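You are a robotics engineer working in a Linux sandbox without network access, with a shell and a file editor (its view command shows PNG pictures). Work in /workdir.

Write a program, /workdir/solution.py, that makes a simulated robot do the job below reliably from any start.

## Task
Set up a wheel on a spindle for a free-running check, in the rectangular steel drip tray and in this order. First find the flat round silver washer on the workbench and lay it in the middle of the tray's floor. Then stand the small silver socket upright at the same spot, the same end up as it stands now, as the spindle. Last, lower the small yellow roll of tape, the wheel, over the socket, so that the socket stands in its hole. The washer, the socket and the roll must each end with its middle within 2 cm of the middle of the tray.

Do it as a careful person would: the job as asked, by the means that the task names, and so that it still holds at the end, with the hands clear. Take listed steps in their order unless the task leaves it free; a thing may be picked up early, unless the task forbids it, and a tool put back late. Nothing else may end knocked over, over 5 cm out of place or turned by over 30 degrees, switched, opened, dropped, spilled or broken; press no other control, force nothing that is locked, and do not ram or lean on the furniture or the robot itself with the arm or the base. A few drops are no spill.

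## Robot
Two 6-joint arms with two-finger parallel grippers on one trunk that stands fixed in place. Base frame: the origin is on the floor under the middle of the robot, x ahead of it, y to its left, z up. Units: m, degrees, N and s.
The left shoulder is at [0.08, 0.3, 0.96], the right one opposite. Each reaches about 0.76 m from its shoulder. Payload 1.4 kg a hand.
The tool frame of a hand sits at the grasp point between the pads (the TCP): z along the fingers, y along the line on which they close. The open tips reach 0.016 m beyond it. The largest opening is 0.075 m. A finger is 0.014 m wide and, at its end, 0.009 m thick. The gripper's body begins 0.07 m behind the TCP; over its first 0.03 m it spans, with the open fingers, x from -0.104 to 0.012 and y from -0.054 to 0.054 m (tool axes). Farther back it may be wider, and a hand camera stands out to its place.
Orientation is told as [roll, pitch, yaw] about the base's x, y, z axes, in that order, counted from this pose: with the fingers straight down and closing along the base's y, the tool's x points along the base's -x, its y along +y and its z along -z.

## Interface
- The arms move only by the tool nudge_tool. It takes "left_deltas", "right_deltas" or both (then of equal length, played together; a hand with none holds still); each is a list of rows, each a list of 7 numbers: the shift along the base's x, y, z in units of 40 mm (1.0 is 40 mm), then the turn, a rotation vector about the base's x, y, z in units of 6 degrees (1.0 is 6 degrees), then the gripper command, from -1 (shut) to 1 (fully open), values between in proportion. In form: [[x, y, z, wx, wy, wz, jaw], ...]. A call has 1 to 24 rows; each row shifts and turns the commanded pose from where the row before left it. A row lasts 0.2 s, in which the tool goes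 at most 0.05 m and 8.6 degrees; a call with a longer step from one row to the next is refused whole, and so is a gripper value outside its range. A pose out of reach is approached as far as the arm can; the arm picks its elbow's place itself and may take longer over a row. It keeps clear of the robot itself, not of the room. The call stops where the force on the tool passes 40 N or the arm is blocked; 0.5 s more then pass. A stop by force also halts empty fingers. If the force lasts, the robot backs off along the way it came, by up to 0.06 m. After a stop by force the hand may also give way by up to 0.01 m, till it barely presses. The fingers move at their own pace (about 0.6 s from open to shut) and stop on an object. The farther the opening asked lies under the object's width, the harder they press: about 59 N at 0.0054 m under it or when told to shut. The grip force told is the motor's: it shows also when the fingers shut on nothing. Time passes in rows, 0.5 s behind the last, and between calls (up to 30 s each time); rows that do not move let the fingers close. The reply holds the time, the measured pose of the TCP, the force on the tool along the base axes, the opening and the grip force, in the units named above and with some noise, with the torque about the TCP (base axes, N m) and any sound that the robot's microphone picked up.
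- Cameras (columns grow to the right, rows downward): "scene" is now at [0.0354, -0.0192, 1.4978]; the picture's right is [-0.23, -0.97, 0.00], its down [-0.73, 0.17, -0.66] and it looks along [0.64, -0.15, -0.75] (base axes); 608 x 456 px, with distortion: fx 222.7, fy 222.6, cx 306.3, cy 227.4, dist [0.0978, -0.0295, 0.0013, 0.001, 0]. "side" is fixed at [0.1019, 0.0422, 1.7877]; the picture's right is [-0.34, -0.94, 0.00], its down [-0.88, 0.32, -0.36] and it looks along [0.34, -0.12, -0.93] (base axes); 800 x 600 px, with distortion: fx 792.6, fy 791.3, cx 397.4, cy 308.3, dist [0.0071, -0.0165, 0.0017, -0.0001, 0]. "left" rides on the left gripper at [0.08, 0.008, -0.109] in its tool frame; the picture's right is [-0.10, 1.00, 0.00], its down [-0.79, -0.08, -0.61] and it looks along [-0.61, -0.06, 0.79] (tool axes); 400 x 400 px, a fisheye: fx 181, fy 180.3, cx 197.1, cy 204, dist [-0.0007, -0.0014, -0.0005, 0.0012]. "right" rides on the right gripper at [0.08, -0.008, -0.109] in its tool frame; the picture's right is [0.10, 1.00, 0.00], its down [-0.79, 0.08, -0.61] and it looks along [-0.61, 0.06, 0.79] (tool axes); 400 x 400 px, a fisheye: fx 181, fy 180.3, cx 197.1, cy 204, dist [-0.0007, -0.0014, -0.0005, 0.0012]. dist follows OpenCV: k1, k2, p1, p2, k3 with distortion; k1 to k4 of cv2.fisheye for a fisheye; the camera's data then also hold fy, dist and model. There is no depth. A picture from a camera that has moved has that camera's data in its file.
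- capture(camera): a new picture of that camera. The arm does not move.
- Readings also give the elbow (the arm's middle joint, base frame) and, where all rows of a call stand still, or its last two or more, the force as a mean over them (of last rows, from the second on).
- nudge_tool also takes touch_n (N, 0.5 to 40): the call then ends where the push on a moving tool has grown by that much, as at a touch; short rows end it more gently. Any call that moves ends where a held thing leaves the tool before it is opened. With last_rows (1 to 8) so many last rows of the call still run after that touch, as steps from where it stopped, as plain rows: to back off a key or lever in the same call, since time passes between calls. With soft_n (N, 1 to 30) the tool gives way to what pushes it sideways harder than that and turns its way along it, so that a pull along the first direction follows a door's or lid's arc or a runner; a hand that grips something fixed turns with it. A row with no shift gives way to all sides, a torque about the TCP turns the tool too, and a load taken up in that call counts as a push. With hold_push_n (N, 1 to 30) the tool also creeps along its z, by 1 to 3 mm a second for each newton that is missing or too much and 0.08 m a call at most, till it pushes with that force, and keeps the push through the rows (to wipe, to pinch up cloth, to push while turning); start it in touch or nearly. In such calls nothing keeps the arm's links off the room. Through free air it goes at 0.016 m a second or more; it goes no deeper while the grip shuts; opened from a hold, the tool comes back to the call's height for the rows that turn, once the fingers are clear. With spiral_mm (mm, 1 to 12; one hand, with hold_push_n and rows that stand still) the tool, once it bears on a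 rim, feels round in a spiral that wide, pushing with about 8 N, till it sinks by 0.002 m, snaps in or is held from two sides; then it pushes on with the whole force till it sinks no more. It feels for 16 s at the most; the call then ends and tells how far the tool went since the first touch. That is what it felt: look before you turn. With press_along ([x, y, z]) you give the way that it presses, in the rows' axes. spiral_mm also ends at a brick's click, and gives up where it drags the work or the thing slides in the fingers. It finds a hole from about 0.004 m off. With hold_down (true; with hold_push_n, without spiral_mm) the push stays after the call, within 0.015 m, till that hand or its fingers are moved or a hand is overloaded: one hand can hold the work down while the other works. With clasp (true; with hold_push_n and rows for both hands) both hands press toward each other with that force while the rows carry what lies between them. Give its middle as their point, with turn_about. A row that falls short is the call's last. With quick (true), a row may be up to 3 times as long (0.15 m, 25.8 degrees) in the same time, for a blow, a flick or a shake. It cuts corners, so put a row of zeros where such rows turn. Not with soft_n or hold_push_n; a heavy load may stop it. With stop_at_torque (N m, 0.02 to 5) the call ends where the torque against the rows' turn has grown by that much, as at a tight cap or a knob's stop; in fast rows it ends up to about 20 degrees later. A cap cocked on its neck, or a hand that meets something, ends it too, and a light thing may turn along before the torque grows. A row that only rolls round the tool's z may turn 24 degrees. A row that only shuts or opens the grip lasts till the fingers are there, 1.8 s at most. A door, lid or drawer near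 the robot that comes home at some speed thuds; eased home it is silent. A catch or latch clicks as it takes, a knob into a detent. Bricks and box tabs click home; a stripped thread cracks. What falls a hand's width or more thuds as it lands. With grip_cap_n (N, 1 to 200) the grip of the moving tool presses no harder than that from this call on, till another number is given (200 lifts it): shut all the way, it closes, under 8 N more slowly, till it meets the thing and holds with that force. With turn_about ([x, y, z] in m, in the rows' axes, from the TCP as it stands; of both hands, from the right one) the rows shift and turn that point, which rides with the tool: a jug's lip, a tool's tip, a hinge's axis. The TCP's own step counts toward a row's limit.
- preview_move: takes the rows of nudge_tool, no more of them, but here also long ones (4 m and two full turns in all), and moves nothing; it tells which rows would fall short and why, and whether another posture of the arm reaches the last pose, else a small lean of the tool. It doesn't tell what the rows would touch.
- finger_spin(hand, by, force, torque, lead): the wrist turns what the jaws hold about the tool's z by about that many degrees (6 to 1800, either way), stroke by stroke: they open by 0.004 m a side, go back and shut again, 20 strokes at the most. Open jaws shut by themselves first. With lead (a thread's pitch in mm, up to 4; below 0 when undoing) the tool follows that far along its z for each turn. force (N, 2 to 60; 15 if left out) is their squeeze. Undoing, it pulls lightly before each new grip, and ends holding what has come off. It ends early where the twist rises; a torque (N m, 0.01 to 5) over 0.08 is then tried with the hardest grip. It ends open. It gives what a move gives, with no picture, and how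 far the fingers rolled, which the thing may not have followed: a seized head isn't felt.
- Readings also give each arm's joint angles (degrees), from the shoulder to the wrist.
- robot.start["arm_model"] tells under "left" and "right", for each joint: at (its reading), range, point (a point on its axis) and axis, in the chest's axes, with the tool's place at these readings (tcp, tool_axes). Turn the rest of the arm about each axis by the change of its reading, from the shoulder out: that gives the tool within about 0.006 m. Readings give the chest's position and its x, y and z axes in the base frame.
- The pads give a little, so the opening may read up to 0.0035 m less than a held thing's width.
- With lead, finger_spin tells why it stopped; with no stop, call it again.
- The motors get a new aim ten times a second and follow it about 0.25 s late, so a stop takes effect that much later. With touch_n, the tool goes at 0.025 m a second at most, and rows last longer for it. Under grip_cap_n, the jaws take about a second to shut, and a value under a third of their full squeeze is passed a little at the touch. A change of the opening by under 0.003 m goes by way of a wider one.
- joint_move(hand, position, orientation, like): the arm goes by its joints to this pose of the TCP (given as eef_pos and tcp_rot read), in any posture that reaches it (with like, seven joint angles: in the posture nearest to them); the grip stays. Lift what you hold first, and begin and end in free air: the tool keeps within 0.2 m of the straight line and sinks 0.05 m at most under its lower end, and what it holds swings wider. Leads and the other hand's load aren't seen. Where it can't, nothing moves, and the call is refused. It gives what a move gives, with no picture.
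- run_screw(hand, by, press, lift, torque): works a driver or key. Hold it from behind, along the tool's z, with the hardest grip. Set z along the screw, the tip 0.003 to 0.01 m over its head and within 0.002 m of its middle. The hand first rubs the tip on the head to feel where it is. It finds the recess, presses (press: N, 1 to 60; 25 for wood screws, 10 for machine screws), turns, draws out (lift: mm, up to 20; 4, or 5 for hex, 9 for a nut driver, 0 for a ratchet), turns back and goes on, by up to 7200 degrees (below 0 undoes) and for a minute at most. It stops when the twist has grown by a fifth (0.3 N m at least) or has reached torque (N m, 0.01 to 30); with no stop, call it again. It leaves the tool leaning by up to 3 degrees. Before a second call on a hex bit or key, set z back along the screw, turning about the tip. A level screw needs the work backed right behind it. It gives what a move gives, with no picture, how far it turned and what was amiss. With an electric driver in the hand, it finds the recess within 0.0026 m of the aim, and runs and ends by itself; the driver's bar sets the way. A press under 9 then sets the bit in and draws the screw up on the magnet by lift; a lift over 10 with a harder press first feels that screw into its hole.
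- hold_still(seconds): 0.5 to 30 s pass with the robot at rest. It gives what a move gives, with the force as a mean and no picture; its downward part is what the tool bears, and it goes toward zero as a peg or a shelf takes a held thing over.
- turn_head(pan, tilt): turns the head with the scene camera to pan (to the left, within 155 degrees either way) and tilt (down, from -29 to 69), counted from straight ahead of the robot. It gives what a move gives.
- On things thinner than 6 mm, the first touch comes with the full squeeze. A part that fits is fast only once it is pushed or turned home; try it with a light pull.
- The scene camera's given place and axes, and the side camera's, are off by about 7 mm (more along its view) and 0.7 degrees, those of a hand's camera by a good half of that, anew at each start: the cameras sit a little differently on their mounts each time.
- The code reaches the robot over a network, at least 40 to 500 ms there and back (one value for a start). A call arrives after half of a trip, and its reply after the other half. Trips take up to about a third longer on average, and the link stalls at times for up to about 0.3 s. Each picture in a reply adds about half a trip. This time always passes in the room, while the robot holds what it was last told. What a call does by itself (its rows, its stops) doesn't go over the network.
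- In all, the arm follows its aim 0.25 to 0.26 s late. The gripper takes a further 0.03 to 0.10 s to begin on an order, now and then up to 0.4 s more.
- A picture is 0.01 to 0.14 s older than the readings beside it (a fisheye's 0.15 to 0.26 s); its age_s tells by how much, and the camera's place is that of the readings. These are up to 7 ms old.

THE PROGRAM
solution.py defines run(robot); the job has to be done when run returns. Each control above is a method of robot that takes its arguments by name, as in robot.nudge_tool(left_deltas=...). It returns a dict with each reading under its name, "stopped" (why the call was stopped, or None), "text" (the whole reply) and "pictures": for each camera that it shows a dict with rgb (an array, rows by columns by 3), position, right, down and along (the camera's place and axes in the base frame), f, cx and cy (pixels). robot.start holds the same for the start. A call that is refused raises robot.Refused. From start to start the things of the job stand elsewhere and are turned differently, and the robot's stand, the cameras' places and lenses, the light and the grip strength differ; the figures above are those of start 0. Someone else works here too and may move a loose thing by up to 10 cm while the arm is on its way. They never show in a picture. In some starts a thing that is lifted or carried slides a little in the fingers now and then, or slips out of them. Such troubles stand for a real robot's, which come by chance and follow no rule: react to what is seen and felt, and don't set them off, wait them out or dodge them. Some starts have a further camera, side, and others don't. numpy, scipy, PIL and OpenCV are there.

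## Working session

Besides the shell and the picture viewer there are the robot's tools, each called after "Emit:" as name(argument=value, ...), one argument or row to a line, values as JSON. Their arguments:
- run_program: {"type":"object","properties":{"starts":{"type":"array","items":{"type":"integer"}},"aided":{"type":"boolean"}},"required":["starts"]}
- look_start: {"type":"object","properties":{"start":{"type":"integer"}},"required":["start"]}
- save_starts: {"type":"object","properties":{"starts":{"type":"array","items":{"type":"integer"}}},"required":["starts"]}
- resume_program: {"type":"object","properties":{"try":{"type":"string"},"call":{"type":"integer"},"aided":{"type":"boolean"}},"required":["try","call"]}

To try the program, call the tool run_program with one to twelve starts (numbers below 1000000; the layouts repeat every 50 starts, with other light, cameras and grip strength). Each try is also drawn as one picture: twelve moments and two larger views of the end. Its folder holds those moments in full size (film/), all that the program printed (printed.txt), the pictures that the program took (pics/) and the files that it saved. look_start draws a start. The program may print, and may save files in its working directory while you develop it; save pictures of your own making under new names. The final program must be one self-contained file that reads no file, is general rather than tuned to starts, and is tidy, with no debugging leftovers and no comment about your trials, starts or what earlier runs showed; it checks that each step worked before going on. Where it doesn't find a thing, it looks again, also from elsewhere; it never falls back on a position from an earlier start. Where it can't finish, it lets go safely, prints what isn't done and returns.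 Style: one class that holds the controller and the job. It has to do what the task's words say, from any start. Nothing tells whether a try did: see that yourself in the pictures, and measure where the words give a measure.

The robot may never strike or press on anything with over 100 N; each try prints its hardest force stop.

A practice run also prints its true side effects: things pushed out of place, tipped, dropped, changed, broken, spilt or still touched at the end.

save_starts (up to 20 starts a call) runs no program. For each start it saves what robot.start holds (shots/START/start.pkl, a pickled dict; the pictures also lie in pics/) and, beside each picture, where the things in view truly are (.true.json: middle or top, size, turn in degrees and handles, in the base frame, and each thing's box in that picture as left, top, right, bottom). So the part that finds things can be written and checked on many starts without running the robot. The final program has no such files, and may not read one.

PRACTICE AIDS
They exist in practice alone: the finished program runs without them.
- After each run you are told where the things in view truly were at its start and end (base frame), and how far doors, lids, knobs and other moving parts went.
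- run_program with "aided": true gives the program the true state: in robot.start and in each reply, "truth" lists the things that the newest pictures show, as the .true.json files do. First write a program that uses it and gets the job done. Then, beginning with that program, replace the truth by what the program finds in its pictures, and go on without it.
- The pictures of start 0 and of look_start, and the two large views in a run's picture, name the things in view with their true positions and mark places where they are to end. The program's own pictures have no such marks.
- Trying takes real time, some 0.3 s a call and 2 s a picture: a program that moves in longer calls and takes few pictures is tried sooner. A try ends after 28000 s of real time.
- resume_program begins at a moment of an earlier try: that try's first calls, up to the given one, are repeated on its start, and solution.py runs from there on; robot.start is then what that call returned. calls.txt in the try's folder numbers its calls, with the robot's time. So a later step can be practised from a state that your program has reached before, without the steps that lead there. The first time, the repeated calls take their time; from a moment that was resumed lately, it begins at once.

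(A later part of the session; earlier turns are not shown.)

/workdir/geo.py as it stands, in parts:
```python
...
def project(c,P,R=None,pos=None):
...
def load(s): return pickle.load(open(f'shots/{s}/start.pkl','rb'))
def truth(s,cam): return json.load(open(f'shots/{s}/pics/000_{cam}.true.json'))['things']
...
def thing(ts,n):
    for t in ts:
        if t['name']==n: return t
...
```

View /workdir/v/a.png

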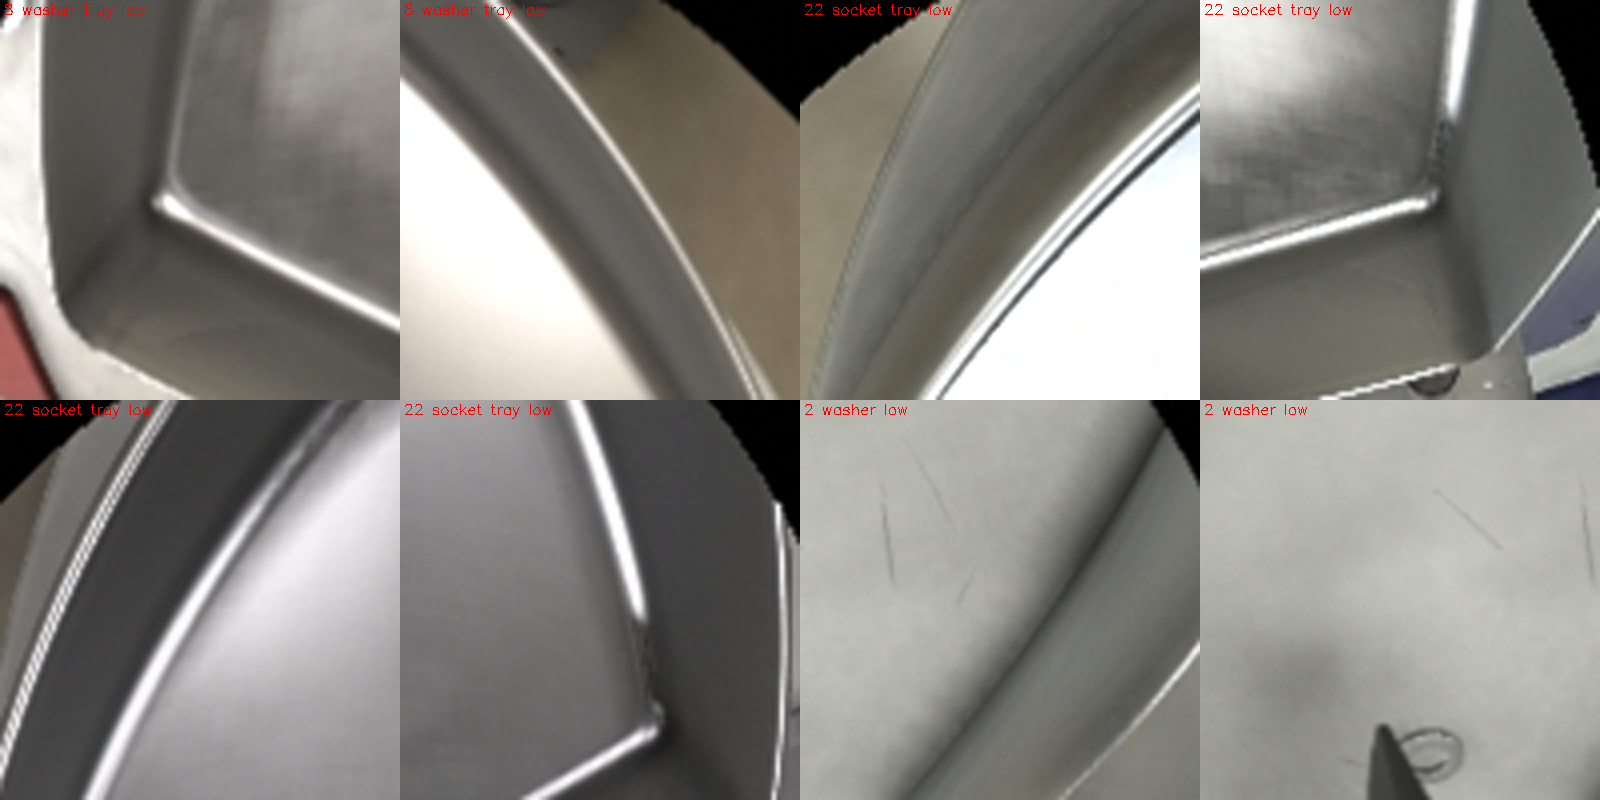

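```bash
cd /workdir; cat > t6.py <<'E'
from geo import *
from lev import rays
R0=np.diag([-1.,1,-1])
# mean outline of the open fingers, back-projected on the plane x = X0 of the tool
out={-1:[],1:[]}; tips=[]
for s in range(40):
    d=load(s)
    for h in('left','right'):
        c=d['pictures'][h]; g=cv2.cvtColor(c['rgb'],cv2.COLOR_RGB2GRAY).astype(np.float32)
        T=Rot.from_euler('xyz',d[h+'_tcp_rot'],degrees=True).as_matrix()@R0
        R=np.array([c['right'],c['down'],c['along']])@T; p=T.T@(c['position']-d[h+'_eef_pos'])
        zs=np.arange(0.024,-0.05,-0.00025); ys=np.arange(-0.08,0.08,0.00025)
        Y,Z=np.meshgrid(ys,zs); uv=project(c,np.stack([Y*0+0.004,Y,Z],-1),R,p).astype(np.float32)
        im=cv2.remap(g,uv[...,0],uv[...,1],cv2.INTER_LINEAR)
        ring=im[:60].mean()
        if im[:60].min()<120: continue
        m=(im<(np.median(im[40:100])+45)/2).astype(np.uint8)
        t=[]
        for sg in(-1,1):
            w=m*((Y*sg>0.028)&(Y*sg<0.052)); r=np.nonzero(w.any(1))[0][0]
            t.append((ys[np.nonzero(w[r+2])[0]].mean(),zs[r]))
        tips.append((s,h,t,m))
print(len(tips))
A=np.array([t[2] for t in tips])*1e3
print(np.median(A,0),A.std(0))
acc=0
for s,h,t,m in tips:
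    t=np.array(t); k=(t[1,0]-t[0,0])/0.0785; mid=t.mean(0)
    M=np.float32([[k,0,(mid[0]+0.08)/.00025-k*320],[0,k,(0.024-mid[1])/.00025-k*32]])
    acc=acc+cv2.warpAffine(m*255.,M,m.shape[::-1],flags=cv2.INTER_LINEAR|cv2.WARP_INVERSE_MAP)
acc/=len(tips)
for r in range(28,296,12):
    b=acc[r]>128; e=np.nonzero(np.diff(b.astype(int)))[0]; print(round(zs[r]*1e3,1),np.round(ys[e]*1e3+.125,2))
cv2.imwrite('v/a.png',acc)
E
python3 t6.py
```

```text
0
nan nan
numpy/_core/fromnumeric.py:3860: RuntimeWarning: Mean of empty slice.
  return _methods._mean(a, axis=axis, dtype=dtype,
numpy/_core/_methods.py:144: RuntimeWarning: invalid value encountered in scalar divide
  ret = ret.dtype.type(ret / rcount)
numpy/_core/_methods.py:222: RuntimeWarning: Degrees of freedom <= 0 for slice
  ret = _var(a, axis=axis, dtype=dtype, out=out, ddof=ddof,
numpy/_core/_methods.py:180: RuntimeWarning: invalid value encountered in divide
  arrmean = um.true_divide(arrmean, div, out=arrmean,
numpy/_core/_methods.py:214: RuntimeWarning: invalid value encountered in scalar divide
  ret = ret.dtype.type(ret / rcount)
Traceback (most recent call last):
  File "/workdir/t6.py", line 31, in <module>
    acc/=len(tips)
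ZeroDivisionError: division by zero
```

```bash
cd /workdir; sed -i 's/if im\[:60\].min()<120: continue/if im[:6].min()<100 or im[:70,:60].min()<100 or im[:70,-60:].min()<100 or im[:70,260:380].min()<90: continue/; s/zs=np.arange(0.024/zs=np.arange(0.030/; s/(0.024-mid/(0.030-mid/; s/k\*32\]/k*56]/; s/range(28,296,12)/range(52,320,12)/' t6.py; python3 t6.py
```

```text
22
[[-38.9375  18.875 ]
 [ 39.375   18.25  ]] [[3.49292401 4.52576702]
 [3.5223836  4.91557074]]
17.0 []
14.0 [-40.87 -37.12  37.13  40.63]
11.0 [-41.37 -36.12  36.13  41.13]
8.0 [-41.62 -34.87  35.38  41.63]
5.0 [-42.37 -34.12  34.38  42.13]
2.0 [-42.62 -33.12  33.63  42.63]
-1.0 [-43.12 -32.37  32.88  43.38]
-4.0 [-43.62 -31.87  32.38  43.88]
-7.0 [-44.12 -31.37  31.88  44.38]
-10.0 [-44.87 -30.87  31.38  44.88]
-13.0 [-45.62 -30.37  30.88  45.88]
-16.0 [-46.87 -29.87  30.38  47.13]
-19.0 [-48.12 -29.37  29.88  48.38]
-22.0 [-49.37 -28.62  29.63  49.63]
-25.0 [-50.37 -28.12  29.13  50.88]
-28.0 [-51.62 -28.37  28.63  52.13]
-31.0 [-52.87 -27.62  28.38  53.38]
-34.0 [-54.12 -27.12  27.88  54.63]
-37.0 [-55.37 -26.87  27.63  55.88]
-40.0 [-56.62 -26.37  27.38  57.13]
-43.0 [-57.87 -25.87  26.88  58.13]
-46.0 [-58.87 -27.37  27.38  59.38]
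-49.0 [-59.62 -28.62  27.88  60.38][ WARN:0@4.315] global loadsave.cpp:1063 imwrite_ Unsupported depth image for selected encoder is fallbacked to CV_8U.
```

```bash
cd /workdir; cat > lib.py <<'E'
import cv2
import numpy as np
from scipy.spatial.transform import Rotation

UP = np.array([0.0, 0.0, 1.0])
FINGERS_DOWN = np.diag([-1.0, 1.0, -1.0])
BENCH_Z = 0.85
TRAY_HALF, TRAY_CORNER, TRAY_HEIGHT, TRAY_FLOOR = np.array([0.14, 0.10]), 0.015, 0.05, 0.004
PARTS = {"washer": dict(radius=0.012, bore=0.0065, height=0.0025),
         "socket": dict(radius=0.009, bore=0.0062, height=0.028),
         "tape": dict(radius=0.031, bore=0.0175, height=0.019)}


def turn(rotvec):
    return Rotation.from_rotvec(rotvec).as_matrix()


def yaw_matrix(angle):
    return turn(np.asarray(angle, float)[..., None] * UP)


def unit(v):
    return v / (np.linalg.norm(v, axis=-1, keepdims=True) + 1e-12)


def project(view, points):
    """Pixel positions of base-frame points."""
    q = (points - view["position"]) @ view["axes"].T
    x, y, z, k = q[..., 0], q[..., 1], q[..., 2], view["dist"]
    if view["model"] == "fisheye":
        r = np.hypot(x, y) + 1e-9
        t = np.arctan2(r, z)
        s = t * t
        gain = t * (1 + s * (k[0] + s * (k[1] + s * (k[2] + s * k[3])))) / r
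        u, v = x * gain, y * gain
    else:
        z = np.maximum(z, 1e-3)
        x, y = x / z, y / z
        s = np.minimum(x * x + y * y, 3.0)
        gain = 1 + s * (k[0] + s * (k[1] + s * k[4]))
        u = x * gain + 2 * k[2] * x * y + k[3] * (s + 2 * x * x)
        v = y * gain + 2 * k[3] * x * y + k[2] * (s + 2 * y * y)
    return np.stack([view["f"] * u + view["cx"], view["fy"] * v + view["cy"]], -1)


def sample(image, pixels):
    """Bilinear samples of an image at a two-dimensional array of pixels; zero outside it."""
    return cv2.remap(image, pixels.astype(np.float32), None, cv2.INTER_LINEAR)


def make_view(picture, position=None, axes=None):
    view = dict(picture)
    view["axes"] = np.array([picture[k] for k in ("right", "down", "along")]) if axes is None else axes
    view["position"] = np.array(picture["position"] if position is None else position, float)
    rgb = picture["rgb"].astype(np.float32)
    view["grey"] = cv2.cvtColor(rgb, cv2.COLOR_RGB2GRAY)
    warm = np.minimum(rgb[..., 0], rgb[..., 1])
    view["yellow"] = 255 * (warm - rgb[..., 2]) / (warm + 30)
    view["open"] = np.zeros(rgb.shape[:2], np.float32)
    rows, cols = rgb.shape[:2]
    if picture["model"] == "fisheye":
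        cv2.circle(view["open"], (cols // 2, rows // 2 + 1), cols // 2 - 7, 1, -1)
    else:
        view["open"][2:-2, 2:-2] = 1
    return view


def edge_field(view, blur, channel="grey", faint=3.0):
    """Edge direction per pixel as a doubled-angle vector, of length near 1 on a clear edge."""
    image = cv2.GaussianBlur(view[channel], (0, 0), 0.7)
    gx, gy = (cv2.Sobel(image, cv2.CV_32F, i, 1 - i, scale=0.125) for i in (1, 0))
    field = np.dstack([gx * gx - gy * gy, 2 * gx * gy]) * (view["open"] / (gx * gx + gy * gy + faint ** 2))[..., None]
    return cv2.GaussianBlur(field, (0, 0), blur)


def outline_scores(view, field, outline, centres, rotations):
    """How well an outline lies on the picture's edges, for each of many poses."""
    scores = []
    for i in range(0, len(centres), 4000):
        turned = np.swapaxes(rotations[i:i + 4000], 1, 2)
        points = outline["points"] @ turned + centres[i:i + 4000, None]
        pixels = project(view, points)
        t = unit(project(view, points + 1e-3 * outline["along"] @ turned) - pixels)
        f = sample(field, pixels)
        agree = f[..., 0] * (t[..., 1] ** 2 - t[..., 0] ** 2) - f[..., 1] * 2 * t[..., 0] * t[..., 1]
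        scores.append(agree @ outline["weight"] / outline["weight"].sum())
    return np.concatenate(scores)


def curve(points, along, out, sign=0, weight=1.0):
    """Edge samples: `sign` says whether the picture gets brighter (1) or darker (-1) toward `out`."""
    n = len(points)
    return dict(points=points, along=np.broadcast_to(along, (n, 3)), out=np.broadcast_to(out, (n, 3)),
                sign=np.broadcast_to(sign, n), weight=np.broadcast_to(weight, n).astype(float))


def joined(curves):
    return {key: np.concatenate([c[key] for c in curves]) for key in curves[0]}


def tray_outline(eye, spacing=0.01):
    """The rim, and the foot of each inner wall that an eye (in the tray's frame) sees."""
    curves = []
    for out in np.array([[1.0, 0, 0], [0, 1, 0], [-1, 0, 0], [0, -1, 0]]):
        along = np.cross(UP, out)
        reach, span = abs(out[:2]) @ TRAY_HALF, abs(along[:2]) @ TRAY_HALF - TRAY_CORNER
        line = np.linspace(-span, span, int(2 * span / spacing) + 1)[:, None] * along
        inside = eye @ out < reach
        curves.append(curve(line + (reach + RIM[0 if inside else 1]) * out + TRAY_HEIGHT * UP, along,
                            out if inside else -out, 1))
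        foot = line + (reach + FOOT[0]) * out + FOOT[1] * UP
        at_rim = foot + (eye - foot) * (TRAY_HEIGHT - FOOT[1]) / max(eye[2] - FOOT[1], 1e-3)
        seen = (np.abs(at_rim[:, :2]) < TRAY_HALF - 0.01).all(1)
        curves.append(curve(foot[seen], along, out + UP, -1, 0.15))
    return joined(curves)
RIM=[-0.0015,0.0]; FOOT=[-0.004,0.008]


def finger_outline(opening):
    """The silhouette of both fingertips as the hand's camera sees it, in the tool frame."""
    curves = []
    for side in (-1, 1):
        for (a, b), out, count in zip(FINGER_EDGES, ([0, -side, 0], [0, side, 0], [0, 0, 1]), (14, 14, 2)):
            a, b = (np.array([x, side * (opening / 2 + y), z]) for x, y, z in (a, b))
            curves.append(curve(np.linspace(a, b, count), unit(b - a), np.array(out, float), 1, 3.0 if count == 2 else 1.0))
    return joined(curves)
FINGER_EDGES=[[(0.001,0,0.0150),(-0.018,0,0.003)],[(0.004,0.0035,0.0125),(0.004,0.0072,-0.009)],[(0.003,0.001,0.016),(0.003,0.002,0.016)]]


def match_edges(view, channel, outline, centre, rotation, reach):
    """For each outline sample, the offset (px, along its normal) and strength of the best edge near it."""
    points = outline["points"] @ rotation.T + centre
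    pixels = project(view, points)
    along = unit(project(view, points + 1e-3 * outline["along"] @ rotation.T) - pixels)
    normal = along[:, ::-1] * [1, -1]
    outward = project(view, points + 1e-3 * outline["out"] @ rotation.T) - pixels
    normal *= np.where((normal * outward).sum(1) < 0, -1, 1)[:, None]
    steps = np.arange(-reach - 1, reach + 1.01, 0.25)
    line = pixels[:, None] + steps[:, None] * normal[:, None]
    profile = sum(sample(view[channel], line + k * along[:, None]) for k in (-1, 0, 1)) / 3
    slope, steps = (profile[:, 6:] - profile[:, :-6]) / 1.5, steps[3:-3]
    sign = outline["sign"][:, None]
    slope = np.where(sign == 0, np.abs(slope), slope * sign)
    mid = slope[:, 1:-1]
    peaks = np.where((mid >= slope[:, :-2]) & (mid > slope[:, 2:]), np.maximum(mid, 0), 0)
    best = (np.sqrt(peaks) * np.exp(-0.5 * (steps[1:-1] / reach) ** 2)).argmax(1)
    rows = np.arange(len(best))
    before, peak, after = (slope[rows, best + k] for k in (0, 1, 2))
    offset = steps[best + 1] + 0.125 * np.clip((after - before) / (2 * peak - before - after + 1e-6), -1, 1)
    seen = sample(view["open"], line).min(1) > 0.5
    return pixels + offset[:, None] * normal, normal, offset, peaks[rows, best] * seen, seen


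def fit_pose(view, outline_for, centre, rotation, spread, channel="grey", reaches=(4, 3, 2, 2, 1.5, 1.5), start=None, pivot=None, faint=4.0):
    """Refine a rigid pose on the picture's edges. `spread` holds the prior's deviations: shift (3), turn (3)."""
    pivot = centre if pivot is None else pivot
    x = np.zeros(6) if start is None else np.array(start, float)
    prior = np.diag(np.asarray(spread, float) ** -2.0)

    def posed(x):
        t = turn(x[3:])
        return pivot + t @ (centre - pivot) + x[:3], t @ rotation

    for reach in reaches:
        c, r = posed(x)
        outline = outline_for((view["position"] - c) @ r)
        found, normal, offset, strength, seen = match_edges(view, channel, outline, c, r, reach)
        trust = outline["weight"] * strength ** 2 / (strength ** 2 + faint ** 2)

        def misses(x):
            c, r = posed(x)
            return ((project(view, outline["points"] @ r.T + c) - found) * normal).sum(1)

        jacobian = np.stack([(misses(x + 1e-5 * e) + offset) / 1e-5 for e in np.eye(6)], 1)
        step = np.zeros(6)
        for _ in range(4):
            miss = jacobian @ step - offset
            w = trust / (1 + (miss / (0.35 * reach)) ** 2) ** 2
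            information = jacobian.T @ (w[:, None] * jacobian) + prior
            step = np.linalg.solve(information, jacobian.T @ (w * offset) - prior @ x)
        x = x + step
    c, r = posed(x)
    hits = (trust * np.exp(-0.5 * (miss / 0.6) ** 2)).sum()
    return dict(centre=c, rotation=r, x=x, covariance=np.linalg.inv(information), hits=hits,
                support=hits / max(outline["weight"] @ seen, 1e-6),
                shown=outline["weight"] @ seen / outline["weight"].sum(), miss=miss, w=w, outline=outline, jac=jacobian)
E
cat > t7.py <<'E'
from geo import load,truth,draw,thing
import lib; from lib import *
np.set_printoptions(precision=2,suppress=True,linewidth=200)
def toolview(c,st,h):
    T=Rotation.from_euler('xyz',st[h+'_tcp_rot'],degrees=True).as_matrix()@FINGERS_DOWN
    R=np.array([c['right'],c['down'],c['along']])@T; p=T.T@(c['position']-st[h+'_eef_pos'])
    return make_view(c,p,R)
def fingers(v,w):
    o=finger_outline(w); g=np.arange(-0.012,0.0121,0.001)
    ray=unit(np.array([0,0,.016])-v['position']); e1=np.array([0,1,0.]); e2=np.cross(ray,e1)
    C=np.array([a*e1+b*e2+c*ray for a in g for b in g for c in(-.006,-.003,0,.003,.006)])
    px=project(v,o['points']+C[:,None]); ox=project(v,o['points']+C[:,None]+0.002*o['out']); ix=2*px-ox
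    lg=np.log(v['grey']+10); sc=np.minimum(sample(lg,ox)-sample(lg,ix),0.6)@o['weight']
    b=C[sc.argmax()]
    return fit_pose(v,lambda e:o,np.zeros(3),np.eye(3),[.004]*3+[1e-5]*3,start=np.r_[b,0,0,0],reaches=(3,2,1.5,1.5),faint=10)
if __name__=='__main__':
  X=[];M=[];ims=[];S=[]
  for s in range(40):
    d=load(s)
    for h in('left','right'):
        v=toolview(d['pictures'][h],d,h); f=fingers(v,d[h+'_grip_width'])
        X.append(f['centre']*1e3); M.append(np.where(f['w']>.3,f['miss'],np.nan)); S.append(f['support'])
        if len(ims)<6:
            im=cv2.resize(v['rgb'],None,fx=4,fy=4,interpolation=cv2.INTER_CUBIC)
            for p in project(v,f['outline']['points']+f['centre']): cv2.circle(im,tuple(np.round((p+.5)*4-.5).astype(int)),1,(255,0,0),-1)
            ims.append(im[660:940,500:1060])
  X=np.array(X); print('mean',X.mean(0),'sd',X.std(0),X[::2].mean(0),X[1::2].mean(0)); print(np.nanmean(M,0).reshape(2,-1)); print(np.sort(S))
  cv2.imwrite('v/a.png',np.vstack([np.hstack(ims[:3]),np.hstack(ims[3:])])[...,::-1])
E
python3 t7.py
```

```text
mean [ 1.66 -0.17  0.86] sd [3.12 2.79 3.7 ] [ 2.05 -0.43  0.78] [1.26 0.1  0.95]
[[ 0.2   0.16  0.   -0.1  -0.18 -0.19 -0.16 -0.06  0.01  0.13  0.22  0.24  0.28  0.23  0.06  0.04  0.03  0.03  0.02  0.02  0.03  0.03  0.03  0.02  0.01  0.03  0.01 -0.    0.02 -0.06]
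 [ 0.19  0.09 -0.05 -0.14 -0.25 -0.28 -0.19 -0.12 -0.08 -0.    0.1   0.19  0.23  0.26  0.1   0.07  0.06  0.06  0.03  0.02  0.01  0.   -0.01 -0.03 -0.06 -0.07 -0.08 -0.11 -0.01 -0.09]]
[0.16 0.18 0.19 0.22 0.26 0.28 0.31 0.32 0.35 0.36 0.41 0.42 0.43 0.44 0.44 0.45 0.46 0.46 0.48 0.49 0.49 0.49 0.5  0.5  0.5  0.5  0.54 0.59 0.62 0.65 0.66 0.66 0.66 0.67 0.67 0.68 0.68 0.7  0.7
 0.71 0.72 0.73 0.73 0.73 0.74 0.74 0.74 0.75 0.75 0.75 0.75 0.76 0.76 0.76 0.76 0.77 0.77 0.78 0.78 0.79 0.81 0.81 0.81 0.81 0.81 0.82 0.82 0.82 0.83 0.83 0.83 0.83 0.84 0.84 0.84 0.84 0.85 0.86
 0.87 0.87]
```

View /workdir/v/a.png

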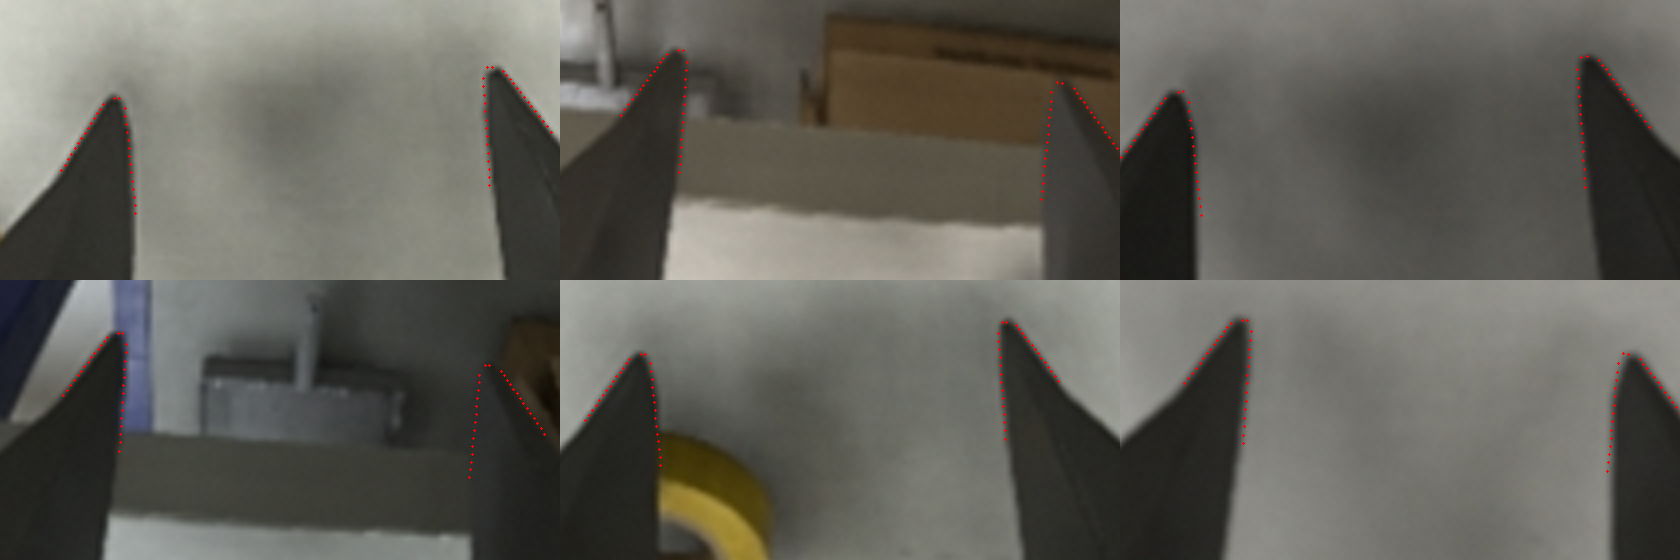

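```bash
cd /workdir; python3 - <<'E'
s=open('lib.py').read()
s=s.replace("FINGER_EDGES=[[(0.001,0,0.0150),(-0.018,0,0.003)],[(0.004,0.0035,0.0125),(0.004,0.0072,-0.009)],[(0.003,0.001,0.016),(0.003,0.002,0.016)]]","FINGER_EDGES=[[(0.0025,0,0.0158),(-0.0165,0,0.0038)],[(0.0055,0.0035,0.0133),(0.0055,0.0072,-0.0082)],[(0.0045,0.001,0.0168),(0.0045,0.002,0.0168)]]")
s+='''

def best_apart(scores, places, count, apart):
    """Indices of the best scores, no two of whose places lie nearer than `apart`."""
    scores, chosen = scores.copy(), []
    while len(chosen) < count and len(scores) and scores.max() > 0:
        chosen.append(scores.argmax())
        scores[np.linalg.norm(places - places[chosen[-1]], axis=1) < apart] = 0
    return chosen


def grid(*axes):
    return np.stack(np.meshgrid(*axes, indexing="ij"), -1).reshape(-1, len(axes))


def search_tray(view):
    """The tray's pose on the bench from a picture that shows all of it, or None."""
    poses = grid(np.arange(0.3, 0.76, 0.012), np.arange(-0.45, 0.45, 0.012), np.radians(np.arange(0, 180, 6)))
    centres = np.c_[poses[:, :2], np.full(len(poses), BENCH_Z)]
    rim = tray_outline(UP, 0.025)
    rim = {key: value[rim["weight"] == 1] for key, value in rim.items()}
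    scores = outline_scores(view, edge_field(view, 1.8, faint=8), rim, centres, yaw_matrix(poses[:, 2]))
    fits = [fit_pose(view, tray_outline, centres[i], yaw_matrix(poses[i, 2]), [0.02, 0.02, 0.008, 0.012, 0.012, 0.1])
            for i in best_apart(scores, poses * [1, 1, 0.15], 8, 0.02)]
    return max(fits, key=lambda fit: fit["hits"])
'''
open('lib.py','w').write(s)
E
cat > t8.py <<'E'
from geo import load,truth,draw,thing
import lib,time; from lib import *
np.set_printoptions(precision=1,suppress=True,linewidth=200)
for s in range(40):
    d=load(s); t=thing(truth(s,'scene'),'drip tray'); C=np.array(t.get('top',t.get('centre')))
    t0=time.time(); f=search_tray(make_view(d['pictures']['scene']))
    r=f['rotation']; y=np.degrees(np.arctan2(r[1,0],r[0,0]))
    print(s,(f['centre']-[*C[:2],.85])*1e3,round((y-t['yaw']+90)%180-90,1),round(f['support'],2),round(time.time()-t0,1),end=' | ' if s%2==0 else '\n')
E
python3 t8.py
```

```text
0 [-0.   1.8  0.9] 0.1 0.91 1.6 | 1 [ 4.8 -5.6 -2.9] 0.5 0.83 1.6
2 [15.5  0.7 -8.3] 0.2 0.93 1.5 | 3 [22.5 -2.9 -2.9] -0.1 0.91 1.6
4 [ 10.3   7.1 -15.4] -0.6 0.88 1.6 | 5 [ 4.8  4.3 -9.7] -0.1 0.92 1.6
6 [6.9 4.  1.2] -0.2 0.92 1.6 | 7 [10.6 -7.5 -8.9] -1.2 0.89 1.6
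8 [-8.4 19.  -8.4] -0.4 0.92 1.5 | 9 [16.7  7.8 -1.2] 0.1 0.9 1.5
10 [ 5.  -8.5 -7. ] 0.0 0.92 1.6 | 11 [ 6.9  7.1 -7.8] -0.4 0.89 1.7
12 [ 11.5  -4.3 -10.9] 0.9 0.92 1.6 | 13 [ 3.  -5.   3.3] -0.2 0.91 1.7
14 [-5.5 -1.5  0.8] -0.8 0.92 1.6 | 15 [ 5.  -1.7 -6.5] 0.2 0.9 1.8
16 [ -1.    1.2 -13.4] 0.6 0.95 1.5 | 17 [19.   9.1 -4.4] -0.1 0.93 1.8
18 [ 5.4  7.3 -3.5] 0.4 0.93 1.7 | 19 [  0.9   4.1 -24.8] -0.0 0.89 1.7
20 [ 5.3 -8.2  3.9] -0.8 0.91 1.6 | 21 [5.3 5.7 2.1] 0.1 0.92 1.6
22 [ 2.9 -5.7  1.5] 0.0 0.92 1.4 | 23 [-20.1  -5.8   8.7] -0.5 0.8 1.7
24 [ -2.  -11.    0.7] -0.3 0.9 1.7 | 25 [ 5.2  4.2 -9. ] -0.7 0.94 1.6
26 [ 4.2 -4.8 -4.7] 0.5 0.88 1.6 | 27 [ 7.9 16.3 -2.9] -0.4 0.91 1.7
28 [-3.6  7.5 -9.8] -0.7 0.77 1.7 | 29 [ -3.2   2.  -14.2] -0.3 0.91 1.8
30 [ 0.3 10.9 -9.4] 0.4 0.87 1.7 | 31 [  4.5   9.4 -11.5] 0.5 0.86 1.7
32 [-7.7  5.9 -8.5] -0.3 0.9 1.5 | 33 [ -1.1   2.3 -10.1] -0.1 0.92 1.4
34 [ 5.7 -0.6 -3. ] 0.3 0.92 1.4 | 35 [-6.6  6.1 -6.3] 0.2 0.91 1.5
36 [ 4.7 -0.4  8.9] 0.2 0.92 1.8 | 37 [ 5.6  0.1 -7.6] -0.2 0.92 1.5
38 [  8.9   8.5 -10.4] -0.1 0.9 1.6 | 39 [ 5.6 -4.3 -2.1] 0.0 0.84 1.4
```

```bash
cd /workdir; cat >> lib.py <<'E'


def hide_hand(view, tcp, axes, opening):
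    """Mark the pixels that the camera's own fingers and gripper body cover."""
    shapes = [[(x, side * (opening / 2 + y), z) for x, y, z in part] for side in (-1, 1) for part in FINGER_HULLS]
    for shape in shapes + [BODY_HULL]:
        corners = np.array(shape) @ axes.T + tcp
        edges = np.linspace(corners[:, None], corners[None], 6).reshape(-1, 3)
        cv2.fillConvexPoly(view["open"], cv2.convexHull(np.round(project(view, edges)).astype(np.int32)), 0)
FINGER_HULLS=[[(0.0045,0,0.017),(0.0045,0.003,0.017),(0.0055,0.0072,-0.008),(-0.0165,0,0.0038),(-0.05,0,-0.03)],
              [(0.0055,0.0072,-0.008),(0.0055,0.026,-0.055),(0.0055,0.022,-0.07),(-0.09,0,-0.07),(-0.05,0,-0.03)]]
BODY_HULL=[(x,y,z) for x in (0.012,-0.1) for y in (-0.048,0.048) for z in (-0.067,-0.09)]


def track_tray(view, tcp, centre, rotation, spread):
    """The tray's pose in a hand's picture, starting from a guess that is off by about `spread`."""
    draws = np.random.default_rng(0).normal(size=(6000, 6)) * spread
    turns = turn(draws[:, 3:])
    outline = tray_outline((view["position"] - centre) @ rotation, 0.02)
    scores = outline_scores(view, edge_field(view, 2.5, faint=8), outline, tcp + turns @ (centre - tcp) + draws[:, :3], turns @ rotation)
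    fits = [fit_pose(view, tray_outline, centre, rotation, spread, reaches=(8, 6, 4, 3, 2, 2, 1.5), start=draws[i], pivot=tcp)
            for i in np.argsort(-scores)[:8]]
    return max(fits, key=lambda fit: fit["hits"] - 0.5 * np.sum((fit["x"] / spread) ** 2))
E
cat > t9.py <<'E'
from geo import load,truth,draw,thing
import lib,time,sys,pickle; from lib import *
from t7 import toolview,fingers
np.set_printoptions(precision=1,suppress=True,linewidth=200,sign=' ',floatmode='fixed')
ims=[]
for run in sys.argv[1:]:
  sh=pickle.load(open(f'runs/{run}/shots.pkl','rb')); off={}
  for i,s in enumerate(sh):
    h=s['cam']
    if h not in('left','right'): continue
    st=s['st']; c=s['pic']
    if h not in off or (s['tag'].endswith(' low') and 'tray' not in s['tag']):
        f=fingers(toolview(c,st,h),st[h+'_grip_width']); print('fingers',h,f['centre']*1e3,round(f['support'],2),st[h+'_grip_width'])
        off.setdefault(h,f['centre'])
    T=Rotation.from_euler('xyz',st[h+'_tcp_rot'],degrees=True).as_matrix()@FINGERS_DOWN; p=np.array(st[h+'_eef_pos'])
    v=make_view(c,c['position']-T@off[h]); hide_hand(v,p,T,st[h+'_grip_width'])
    t=thing(s['truth'],'drip tray') or t; C=np.r_[t.get('top',t.get('centre'))[:2],.85]
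    t0=time.time(); f=track_tray(v,p,C,yaw_matrix(np.radians(t['yaw'])),np.array([.008,.008,.005,.06,.06,.06]))
    sd=np.sqrt(np.diag(f['covariance']))*.5
    print(f"{i:2d} {s['tag']:17s} tool",-np.degrees(T.T@f['x'][3:]),'tcp err',-f['x'][:3]*1e3,'sd',sd[:3]*1e3,np.degrees(sd[3:]),f"sup {f['support']:.2f} shown {f['shown']:.2f} {time.time()-t0:.1f}s")
    if i in(1,7,20):
        im=cv2.resize((v['rgb']*(0.5+0.5*v['open'][...,None])+np.array([0,0,90])*(1-v['open'][...,None])).clip(0,255).astype(np.uint8),None,fx=1.5,fy=1.5)
        for q,w in zip(project(v,f['outline']['points']@f['rotation'].T+f['centre']),f['w']/f['outline']['weight']): cv2.circle(im,tuple(np.round((q+.5)*1.5-.5).astype(int)),1,(0,255,0) if w>.4 else (255,0,0),-1)
        ims.append(im)
cv2.imwrite('v/a.png',np.vstack([np.hstack(ims[:3]),np.hstack(ims[3:6])])[...,::-1])
E
python3 t9.py 004_start0 004_start19
```

```text
fingers right [ 3.0  4.4 -1.2] 0.83 0.0749
 0 washer hi         tool [-2.0 -1.9 -1.2] tcp err [-0.4  0.7 -0.3] sd [ 2.2  0.5  1.9] [ 0.3  0.4  0.2] sup 0.91 shown 0.59 0.5s
 1 washer mid        tool [-1.7 -1.5 -0.9] tcp err [-1.9  0.2 -1.0] sd [ 2.6  0.8  1.7] [ 0.3  0.4  0.3] sup 0.91 shown 0.52 0.5s
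fingers right [ 2.5  4.2 -0.7] 0.85 0.0448
 2 washer low        tool [-2.1 -1.3 -1.1] tcp err [-0.2 -0.1 -0.2] sd [ 2.9  1.0  1.5] [ 0.3  0.4  0.4] sup 0.91 shown 0.45 0.5s
 3 washer down       tool [-1.2 -1.7 -0.4] tcp err [ 0.1  0.1  0.8] sd [ 2.8  1.2  1.1] [ 0.3  0.4  0.6] sup 0.94 shown 0.38 0.5s
 4 washer shut       tool [-1.3 -1.7 -0.4] tcp err [ 0.1  0.2  0.5] sd [ 2.8  1.1  1.1] [ 0.3  0.4  0.6] sup 0.93 shown 0.44 0.5s
 5 washer lifted     tool [-1.7 -2.4 -0.9] tcp err [-1.4 -0.1 -1.4] sd [ 2.3  0.6  1.9] [ 0.3  0.4  0.2] sup 0.90 shown 0.57 0.5s
 6 washer tray hi    tool [-1.2 -0.6 -0.9] tcp err [-1.6  0.6  1.0] sd [ 0.4  0.5  0.2] [ 0.2  0.2  0.1] sup 0.88 shown 0.78 0.5s
 7 washer tray mid   tool [-1.2 -0.8 -0.9] tcp err [-1.4 -0.2 -1.1] sd [ 0.2  0.4  0.2] [ 0.1  0.2  0.1] sup 0.89 shown 0.70 0.5s
 8 washer tray low   tool [-1.3 -1.0 -1.0] tcp err [-1.1 -0.3 -0.3] sd [ 0.2  0.4  0.2] [ 0.1  0.3  0.1] sup 0.82 shown 0.59 0.5s
 9 washer tray down  tool [-1.3 -1.0 -1.0] tcp err [-0.9 -0.6 -0.2] sd [ 0.2  0.4  0.2] [ 0.1  0.3  0.1] sup 0.82 shown 0.59 0.5s
10 washer open       tool [-1.3 -0.7 -1.1] tcp err [-1.0  0.0  0.0] sd [ 0.2  0.4  0.2] [ 0.2  0.4  0.1] sup 0.82 shown 0.53 0.5s
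11 washer after      tool [-1.2 -1.0 -1.0] tcp err [-0.7  0.9  0.9] sd [ 0.3  0.4  0.2] [ 0.1  0.2  0.1] sup 0.89 shown 0.79 0.5s
fingers left [-1.3  2.5 -1.1] 0.81 0.0748
14 socket hi         tool [-0.4  0.5 -3.2] tcp err [ 1.0  0.3  0.1] sd [ 2.5  2.4  1.7] [ 0.3  0.5  0.5] sup 0.91 shown 0.42 0.5s
15 socket mid        tool [ 0.4 -0.3 -2.4] tcp err [ 2.8  1.0  1.0] sd [ 2.9  3.3  1.2] [ 0.4  0.6  1.1] sup 0.84 shown 0.40 0.4s
fingers left [-1.8  2.5 -1.1] 0.88 0.05
16 socket low        tool [ 0.2 -0.2 -1.9] tcp err [ 3.5  1.4  2.1] sd [ 3.2  3.5  0.8] [ 0.3  0.4  1.3] sup 0.81 shown 0.40 0.3s
17 socket down       tool [ 0.8 -0.4 -1.5] tcp err [ 1.6  0.8  1.3] sd [ 3.5  3.7  0.7] [ 0.2  0.4  1.5] sup 0.88 shown 0.40 0.3s
18 socket shut       tool [ 4.8 -1.1 -3.3] tcp err [ 0.2  2.5 -9.2] sd [ 4.0  3.9  0.6] [ 0.1  0.3  1.7] sup 0.96 shown 0.40 0.4s
19 socket lifted     tool [ 0.1  0.0 -2.5] tcp err [ 2.3  0.3  0.9] sd [ 2.7  3.1  1.5] [ 0.5  0.7  0.9] sup 0.91 shown 0.42 0.4s
20 socket tray hi    tool [-1.6 -0.7 -3.1] tcp err [-4.1 -1.0  3.5] sd [ 0.2  0.5  0.2] [ 0.2  0.2  0.1] sup 0.82 shown 0.78 0.5s
21 socket tray mid   tool [-1.6 -0.2 -2.9] tcp err [-5.5 -0.9 -2.4] sd [ 0.1  0.5  0.2] [ 0.2  0.2  0.1] sup 0.84 shown 0.74 0.4s
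22 socket tray low   tool [-1.4 -0.4 -3.0] tcp err [-5.2 -0.2 -0.4] sd [ 0.2  0.6  0.2] [ 0.1  0.2  0.1] sup 0.82 shown 0.69 0.5s
23 socket tray down  tool [-1.4 -0.3 -3.0] tcp err [-4.9  0.0 -0.4] sd [ 0.2  0.6  0.2] [ 0.1  0.2  0.1] sup 0.81 shown 0.68 0.4s
24 socket open       tool [-1.4 -0.5 -2.9] tcp err [-5.4 -0.3 -0.5] sd [ 0.2  0.5  0.2] [ 0.1  0.1  0.1] sup 0.84 shown 0.68 0.4s
25 socket after      tool [-1.4 -0.9 -3.0] tcp err [-4.4 -2.4  1.4] sd [ 0.2  0.5  0.2] [ 0.1  0.1  0.1] sup 0.86 shown 0.77 0.4s
28 tape hi           tool [-1.2 -1.3 -3.5] tcp err [-2.3  0.9  1.4] sd [ 0.9  1.3  1.2] [ 0.1  0.2  0.2] sup 0.92 shown 0.77 0.5s
29 tape mid          tool [-1.2 -1.4 -3.5] tcp err [-0.7 -1.1  0.7] sd [ 1.3  2.2  1.1] [ 0.1  0.2  0.4] sup 0.91 shown 0.67 0.4s
fingers left [-1.3  2.1 -0.6] 0.8 0.0744
30 tape low          tool [-0.7 -0.9 -3.1] tcp err [ 0.4 -0.0  1.4] sd [ 2.3  3.3  0.9] [ 0.1  0.2  0.7] sup 0.90 shown 0.57 0.4s
31 tape down         tool [-0.1 -0.8 -2.3] tcp err [ 1.8  0.3  1.6] sd [ 3.1  3.8  0.6] [ 0.1  0.2  1.1] sup 0.91 shown 0.49 0.4s
32 tape shut         tool [ 0.0 -0.8 -2.1] tcp err [ 2.2  0.2  1.6] sd [ 3.1  3.8  0.5] [ 0.1  0.2  1.1] sup 0.88 shown 0.55 0.3s
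33 tape lifted       tool [-1.3 -1.3 -3.5] tcp err [-1.3  1.0  0.2] sd [ 1.0  1.5  1.1] [ 0.1  0.2  0.3] sup 0.92 shown 0.77 0.4s
34 tape tray hi      tool [-1.7 -0.6 -3.4] tcp err [-2.0 -1.5  3.5] sd [ 0.2  0.5  0.2] [ 0.2  0.2  0.1] sup 0.74 shown 0.77 0.5s
35 tape tray mid     tool [-1.6 -0.6 -3.1] tcp err [-3.8  1.1 -1.0] sd [ 0.1  0.4  0.2] [ 0.1  0.1  0.1] sup 0.85 shown 0.75 0.5s
36 tape tray down    tool [-1.5 -0.6 -3.1] tcp err [-3.8  0.5  0.2] sd [ 0.1  0.5  0.2] [ 0.1  0.1  0.1] sup 0.85 shown 0.73 0.6s
37 tape open         tool [-1.5 -0.5 -3.1] tcp err [-4.0  0.8 -0.7] sd [ 0.1  0.4  0.2] [ 0.1  0.1  0.1] sup 0.86 shown 0.73 0.5s
38 tape after        tool [-1.6 -0.9 -3.1] tcp err [-2.9 -1.4  0.6] sd [ 0.3  0.5  0.2] [ 0.1  0.1  0.1] sup 0.87 shown 0.78 0.4s
fingers right [ 0.5 -3.4 -3.8] 0.84 0.0752
 0 washer hi         tool [-0.6 -3.2  0.9] tcp err [-0.9  2.1 -0.8] sd [ 2.3  0.9  2.0] [ 0.2  0.3  0.2] sup 0.95 shown 0.54 0.6s
 1 washer mid        tool [-0.6 -2.7  0.5] tcp err [ 1.4  1.1  0.1] sd [ 2.7  1.4  1.6] [ 0.3  0.3  0.4] sup 0.90 shown 0.47 0.5s
fingers right [ 0.0 -3.4 -3.0] 0.87 0.0452
 2 washer low        tool [-0.3 -2.8  0.7] tcp err [ 2.3  1.5  1.2] sd [ 2.8  1.6  1.5] [ 0.4  0.4  0.6] sup 0.93 shown 0.44 0.4s
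 3 washer down       tool [-0.4 -2.6  0.5] tcp err [ 1.8  2.3  1.8] sd [ 3.2  1.8  1.2] [ 0.3  0.4  0.7] sup 0.86 shown 0.40 0.4s
 4 washer shut       tool [-0.5 -2.4  0.7] tcp err [ 1.6  2.5  1.7] sd [ 3.2  1.8  1.2] [ 0.3  0.4  0.7] sup 0.82 shown 0.40 0.4s
 5 washer lifted     tool [-0.5 -3.1  1.0] tcp err [ 0.5  0.6 -0.4] sd [ 2.4  1.1  1.9] [ 0.2  0.3  0.3] sup 0.93 shown 0.52 0.5s
 6 washer tray hi    tool [ 0.4 -2.2  0.7] tcp err [-2.8  4.4  0.8] sd [ 0.4  0.4  0.2] [ 0.1  0.2  0.1] sup 0.89 shown 0.77 0.5s
 7 washer tray mid   tool [ 0.4 -2.2  0.7] tcp err [-2.3  4.0 -0.2] sd [ 0.2  0.4  0.2] [ 0.1  0.2  0.1] sup 0.84 shown 0.65 0.5s
 8 washer tray low   tool [-0.0 -1.7  0.7] tcp err [-1.9 -0.9  0.6] sd [ 0.2  0.6  0.2] [ 0.1  0.2  0.1] sup 0.86 shown 0.53 0.5s
 9 washer tray down  tool [-0.0 -1.6  0.7] tcp err [-2.1 -0.8  0.6] sd [ 0.2  0.6  0.2] [ 0.1  0.3  0.1] sup 0.86 shown 0.50 0.5s
10 washer open       tool [ 0.1 -1.7  0.7] tcp err [-2.0 -0.8  0.7] sd [ 0.2  0.6  0.2] [ 0.2  0.3  0.1] sup 0.85 shown 0.46 0.5s
11 washer after      tool [ 0.5 -2.3  0.7] tcp err [-2.8  4.8  2.6] sd [ 0.3  0.4  0.2] [ 0.1  0.2  0.1] sup 0.89 shown 0.78 0.6s
fingers left [ 1.3 -2.3 -3.7] 0.78 0.0746
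14 socket hi         tool [-2.0  1.6  2.3] tcp err [-3.2 -1.0 -1.2] sd [ 2.6  2.9  1.8] [ 0.6  0.7  0.7] sup 0.88 shown 0.44 0.4s
15 socket mid        tool [-2.3  1.4  1.7] tcp err [-2.8 -0.3 -2.0] sd [ 2.8  2.8  1.4] [ 0.5  0.6  0.8] sup 0.89 shown 0.35 0.5s
fingers left [ 1.2 -2.6 -2.3] 0.81 0.0501
16 socket low        tool [-2.1  1.2  0.9] tcp err [-3.3 -1.9 -2.5] sd [ 2.9  2.8  1.2] [ 0.4  0.5  0.9] sup 0.91 shown 0.29 0.4s
17 socket down       tool [-1.8  1.6  1.0] tcp err [-2.3 -1.5 -1.8] sd [ 3.2  3.1  1.1] [ 0.4  0.5  1.1] sup 0.92 shown 0.25 0.4s
18 socket shut       tool [-1.5  1.5  1.1] tcp err [-2.6 -1.3 -2.1] sd [ 3.2  3.3  1.1] [ 0.4  0.5  1.2] sup 0.90 shown 0.25 0.3s
19 socket lifted     tool [-1.8  1.5  2.5] tcp err [-2.6 -1.3 -0.7] sd [ 2.6  2.9  1.8] [ 0.6  0.7  0.7] sup 0.86 shown 0.44 0.5s
20 socket tray hi    tool [-0.7  2.6  3.5] tcp err [ 1.8  8.2 -4.7] sd [ 0.3  0.4  0.2] [ 0.2  0.2  0.1] sup 0.84 shown 0.78 0.4s
21 socket tray mid   tool [-0.5  2.7  3.6] tcp err [ 2.2  7.8 -6.0] sd [ 0.2  0.3  0.2] [ 0.1  0.2  0.1] sup 0.86 shown 0.69 0.4s
22 socket tray low   tool [-0.5  2.9  3.6] tcp err [ 2.8  8.0 -6.2] sd [ 0.2  0.3  0.2] [ 0.2  0.2  0.1] sup 0.86 shown 0.59 0.4s
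23 socket tray down  tool [-0.5  2.8  3.5] tcp err [ 3.5  8.8 -6.0] sd [ 0.2  0.4  0.2] [ 0.2  0.2  0.1] sup 0.86 shown 0.54 0.4s
24 socket open       tool [-0.5  2.6  3.6] tcp err [ 2.8  8.3 -6.3] sd [ 0.2  0.4  0.2] [ 0.2  0.3  0.1] sup 0.85 shown 0.51 0.4s
25 socket after      tool [-0.6  2.8  3.6] tcp err [-0.5  9.7 -5.5] sd [ 0.3  0.4  0.2] [ 0.1  0.2  0.1] sup 0.89 shown 0.81 0.5s
28 tape hi           tool [-0.4  1.9  2.8] tcp err [-3.7  4.9 -2.4] sd [ 1.3  1.3  1.7] [ 0.2  0.2  0.2] sup 0.89 shown 0.76 0.4s
29 tape mid          tool [-0.4  1.9  2.9] tcp err [-3.0  3.6 -2.7] sd [ 1.9  2.1  1.5] [ 0.2  0.2  0.3] sup 0.90 shown 0.55 0.4s
fingers left [ 1.2 -2.4 -3.1] 0.84 0.0748
30 tape low          tool [-0.8  0.9  2.4] tcp err [-2.6  2.1 -3.4] sd [ 2.4  2.8  1.3] [ 0.2  0.6  0.5] sup 0.75 shown 0.46 0.3s
31 tape down         tool [-0.4  1.9  2.5] tcp err [-3.5 -0.6 -2.0] sd [ 3.3  3.8  1.4] [ 0.2  0.3  0.6] sup 0.85 shown 0.42 0.3s
32 tape shut         tool [-0.1  1.9  2.8] tcp err [-2.2  1.1 -2.7] sd [ 2.6  3.0  1.0] [ 0.1  0.2  0.5] sup 0.86 shown 0.45 0.3s
33 tape lifted       tool [-0.0  1.7  2.8] tcp err [-4.0  3.2 -2.0] sd [ 1.5  1.6  1.7] [ 0.2  0.2  0.2] sup 0.88 shown 0.67 0.3s
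34 tape tray hi      tool [-0.7  2.8  3.3] tcp err [ 1.8 10.7 -6.0] sd [ 0.3  0.4  0.2] [ 0.1  0.2  0.1] sup 0.84 shown 0.80 0.3s
35 tape tray mid     tool [-0.5  2.6  3.4] tcp err [ 3.6  9.5 -5.8] sd [ 0.2  0.3  0.2] [ 0.1  0.1  0.1] sup 0.88 shown 0.71 0.3s
36 tape tray down    tool [-0.6  2.6  3.4] tcp err [ 3.3  9.0 -5.7] sd [ 0.2  0.3  0.2] [ 0.1  0.2  0.1] sup 0.88 shown 0.70 0.4s
37 tape open         tool [-0.5  2.7  3.5] tcp err [ 3.2  9.1 -5.8] sd [ 0.2  0.3  0.2] [ 0.1  0.1  0.1] sup 0.85 shown 0.71 0.5s
38 tape after        tool [-0.7  2.2  3.5] tcp err [ 1.9  8.8 -3.0] sd [ 0.3  0.4  0.2] [ 0.1  0.2  0.1] sup 0.87 shown 0.81 0.4s
```

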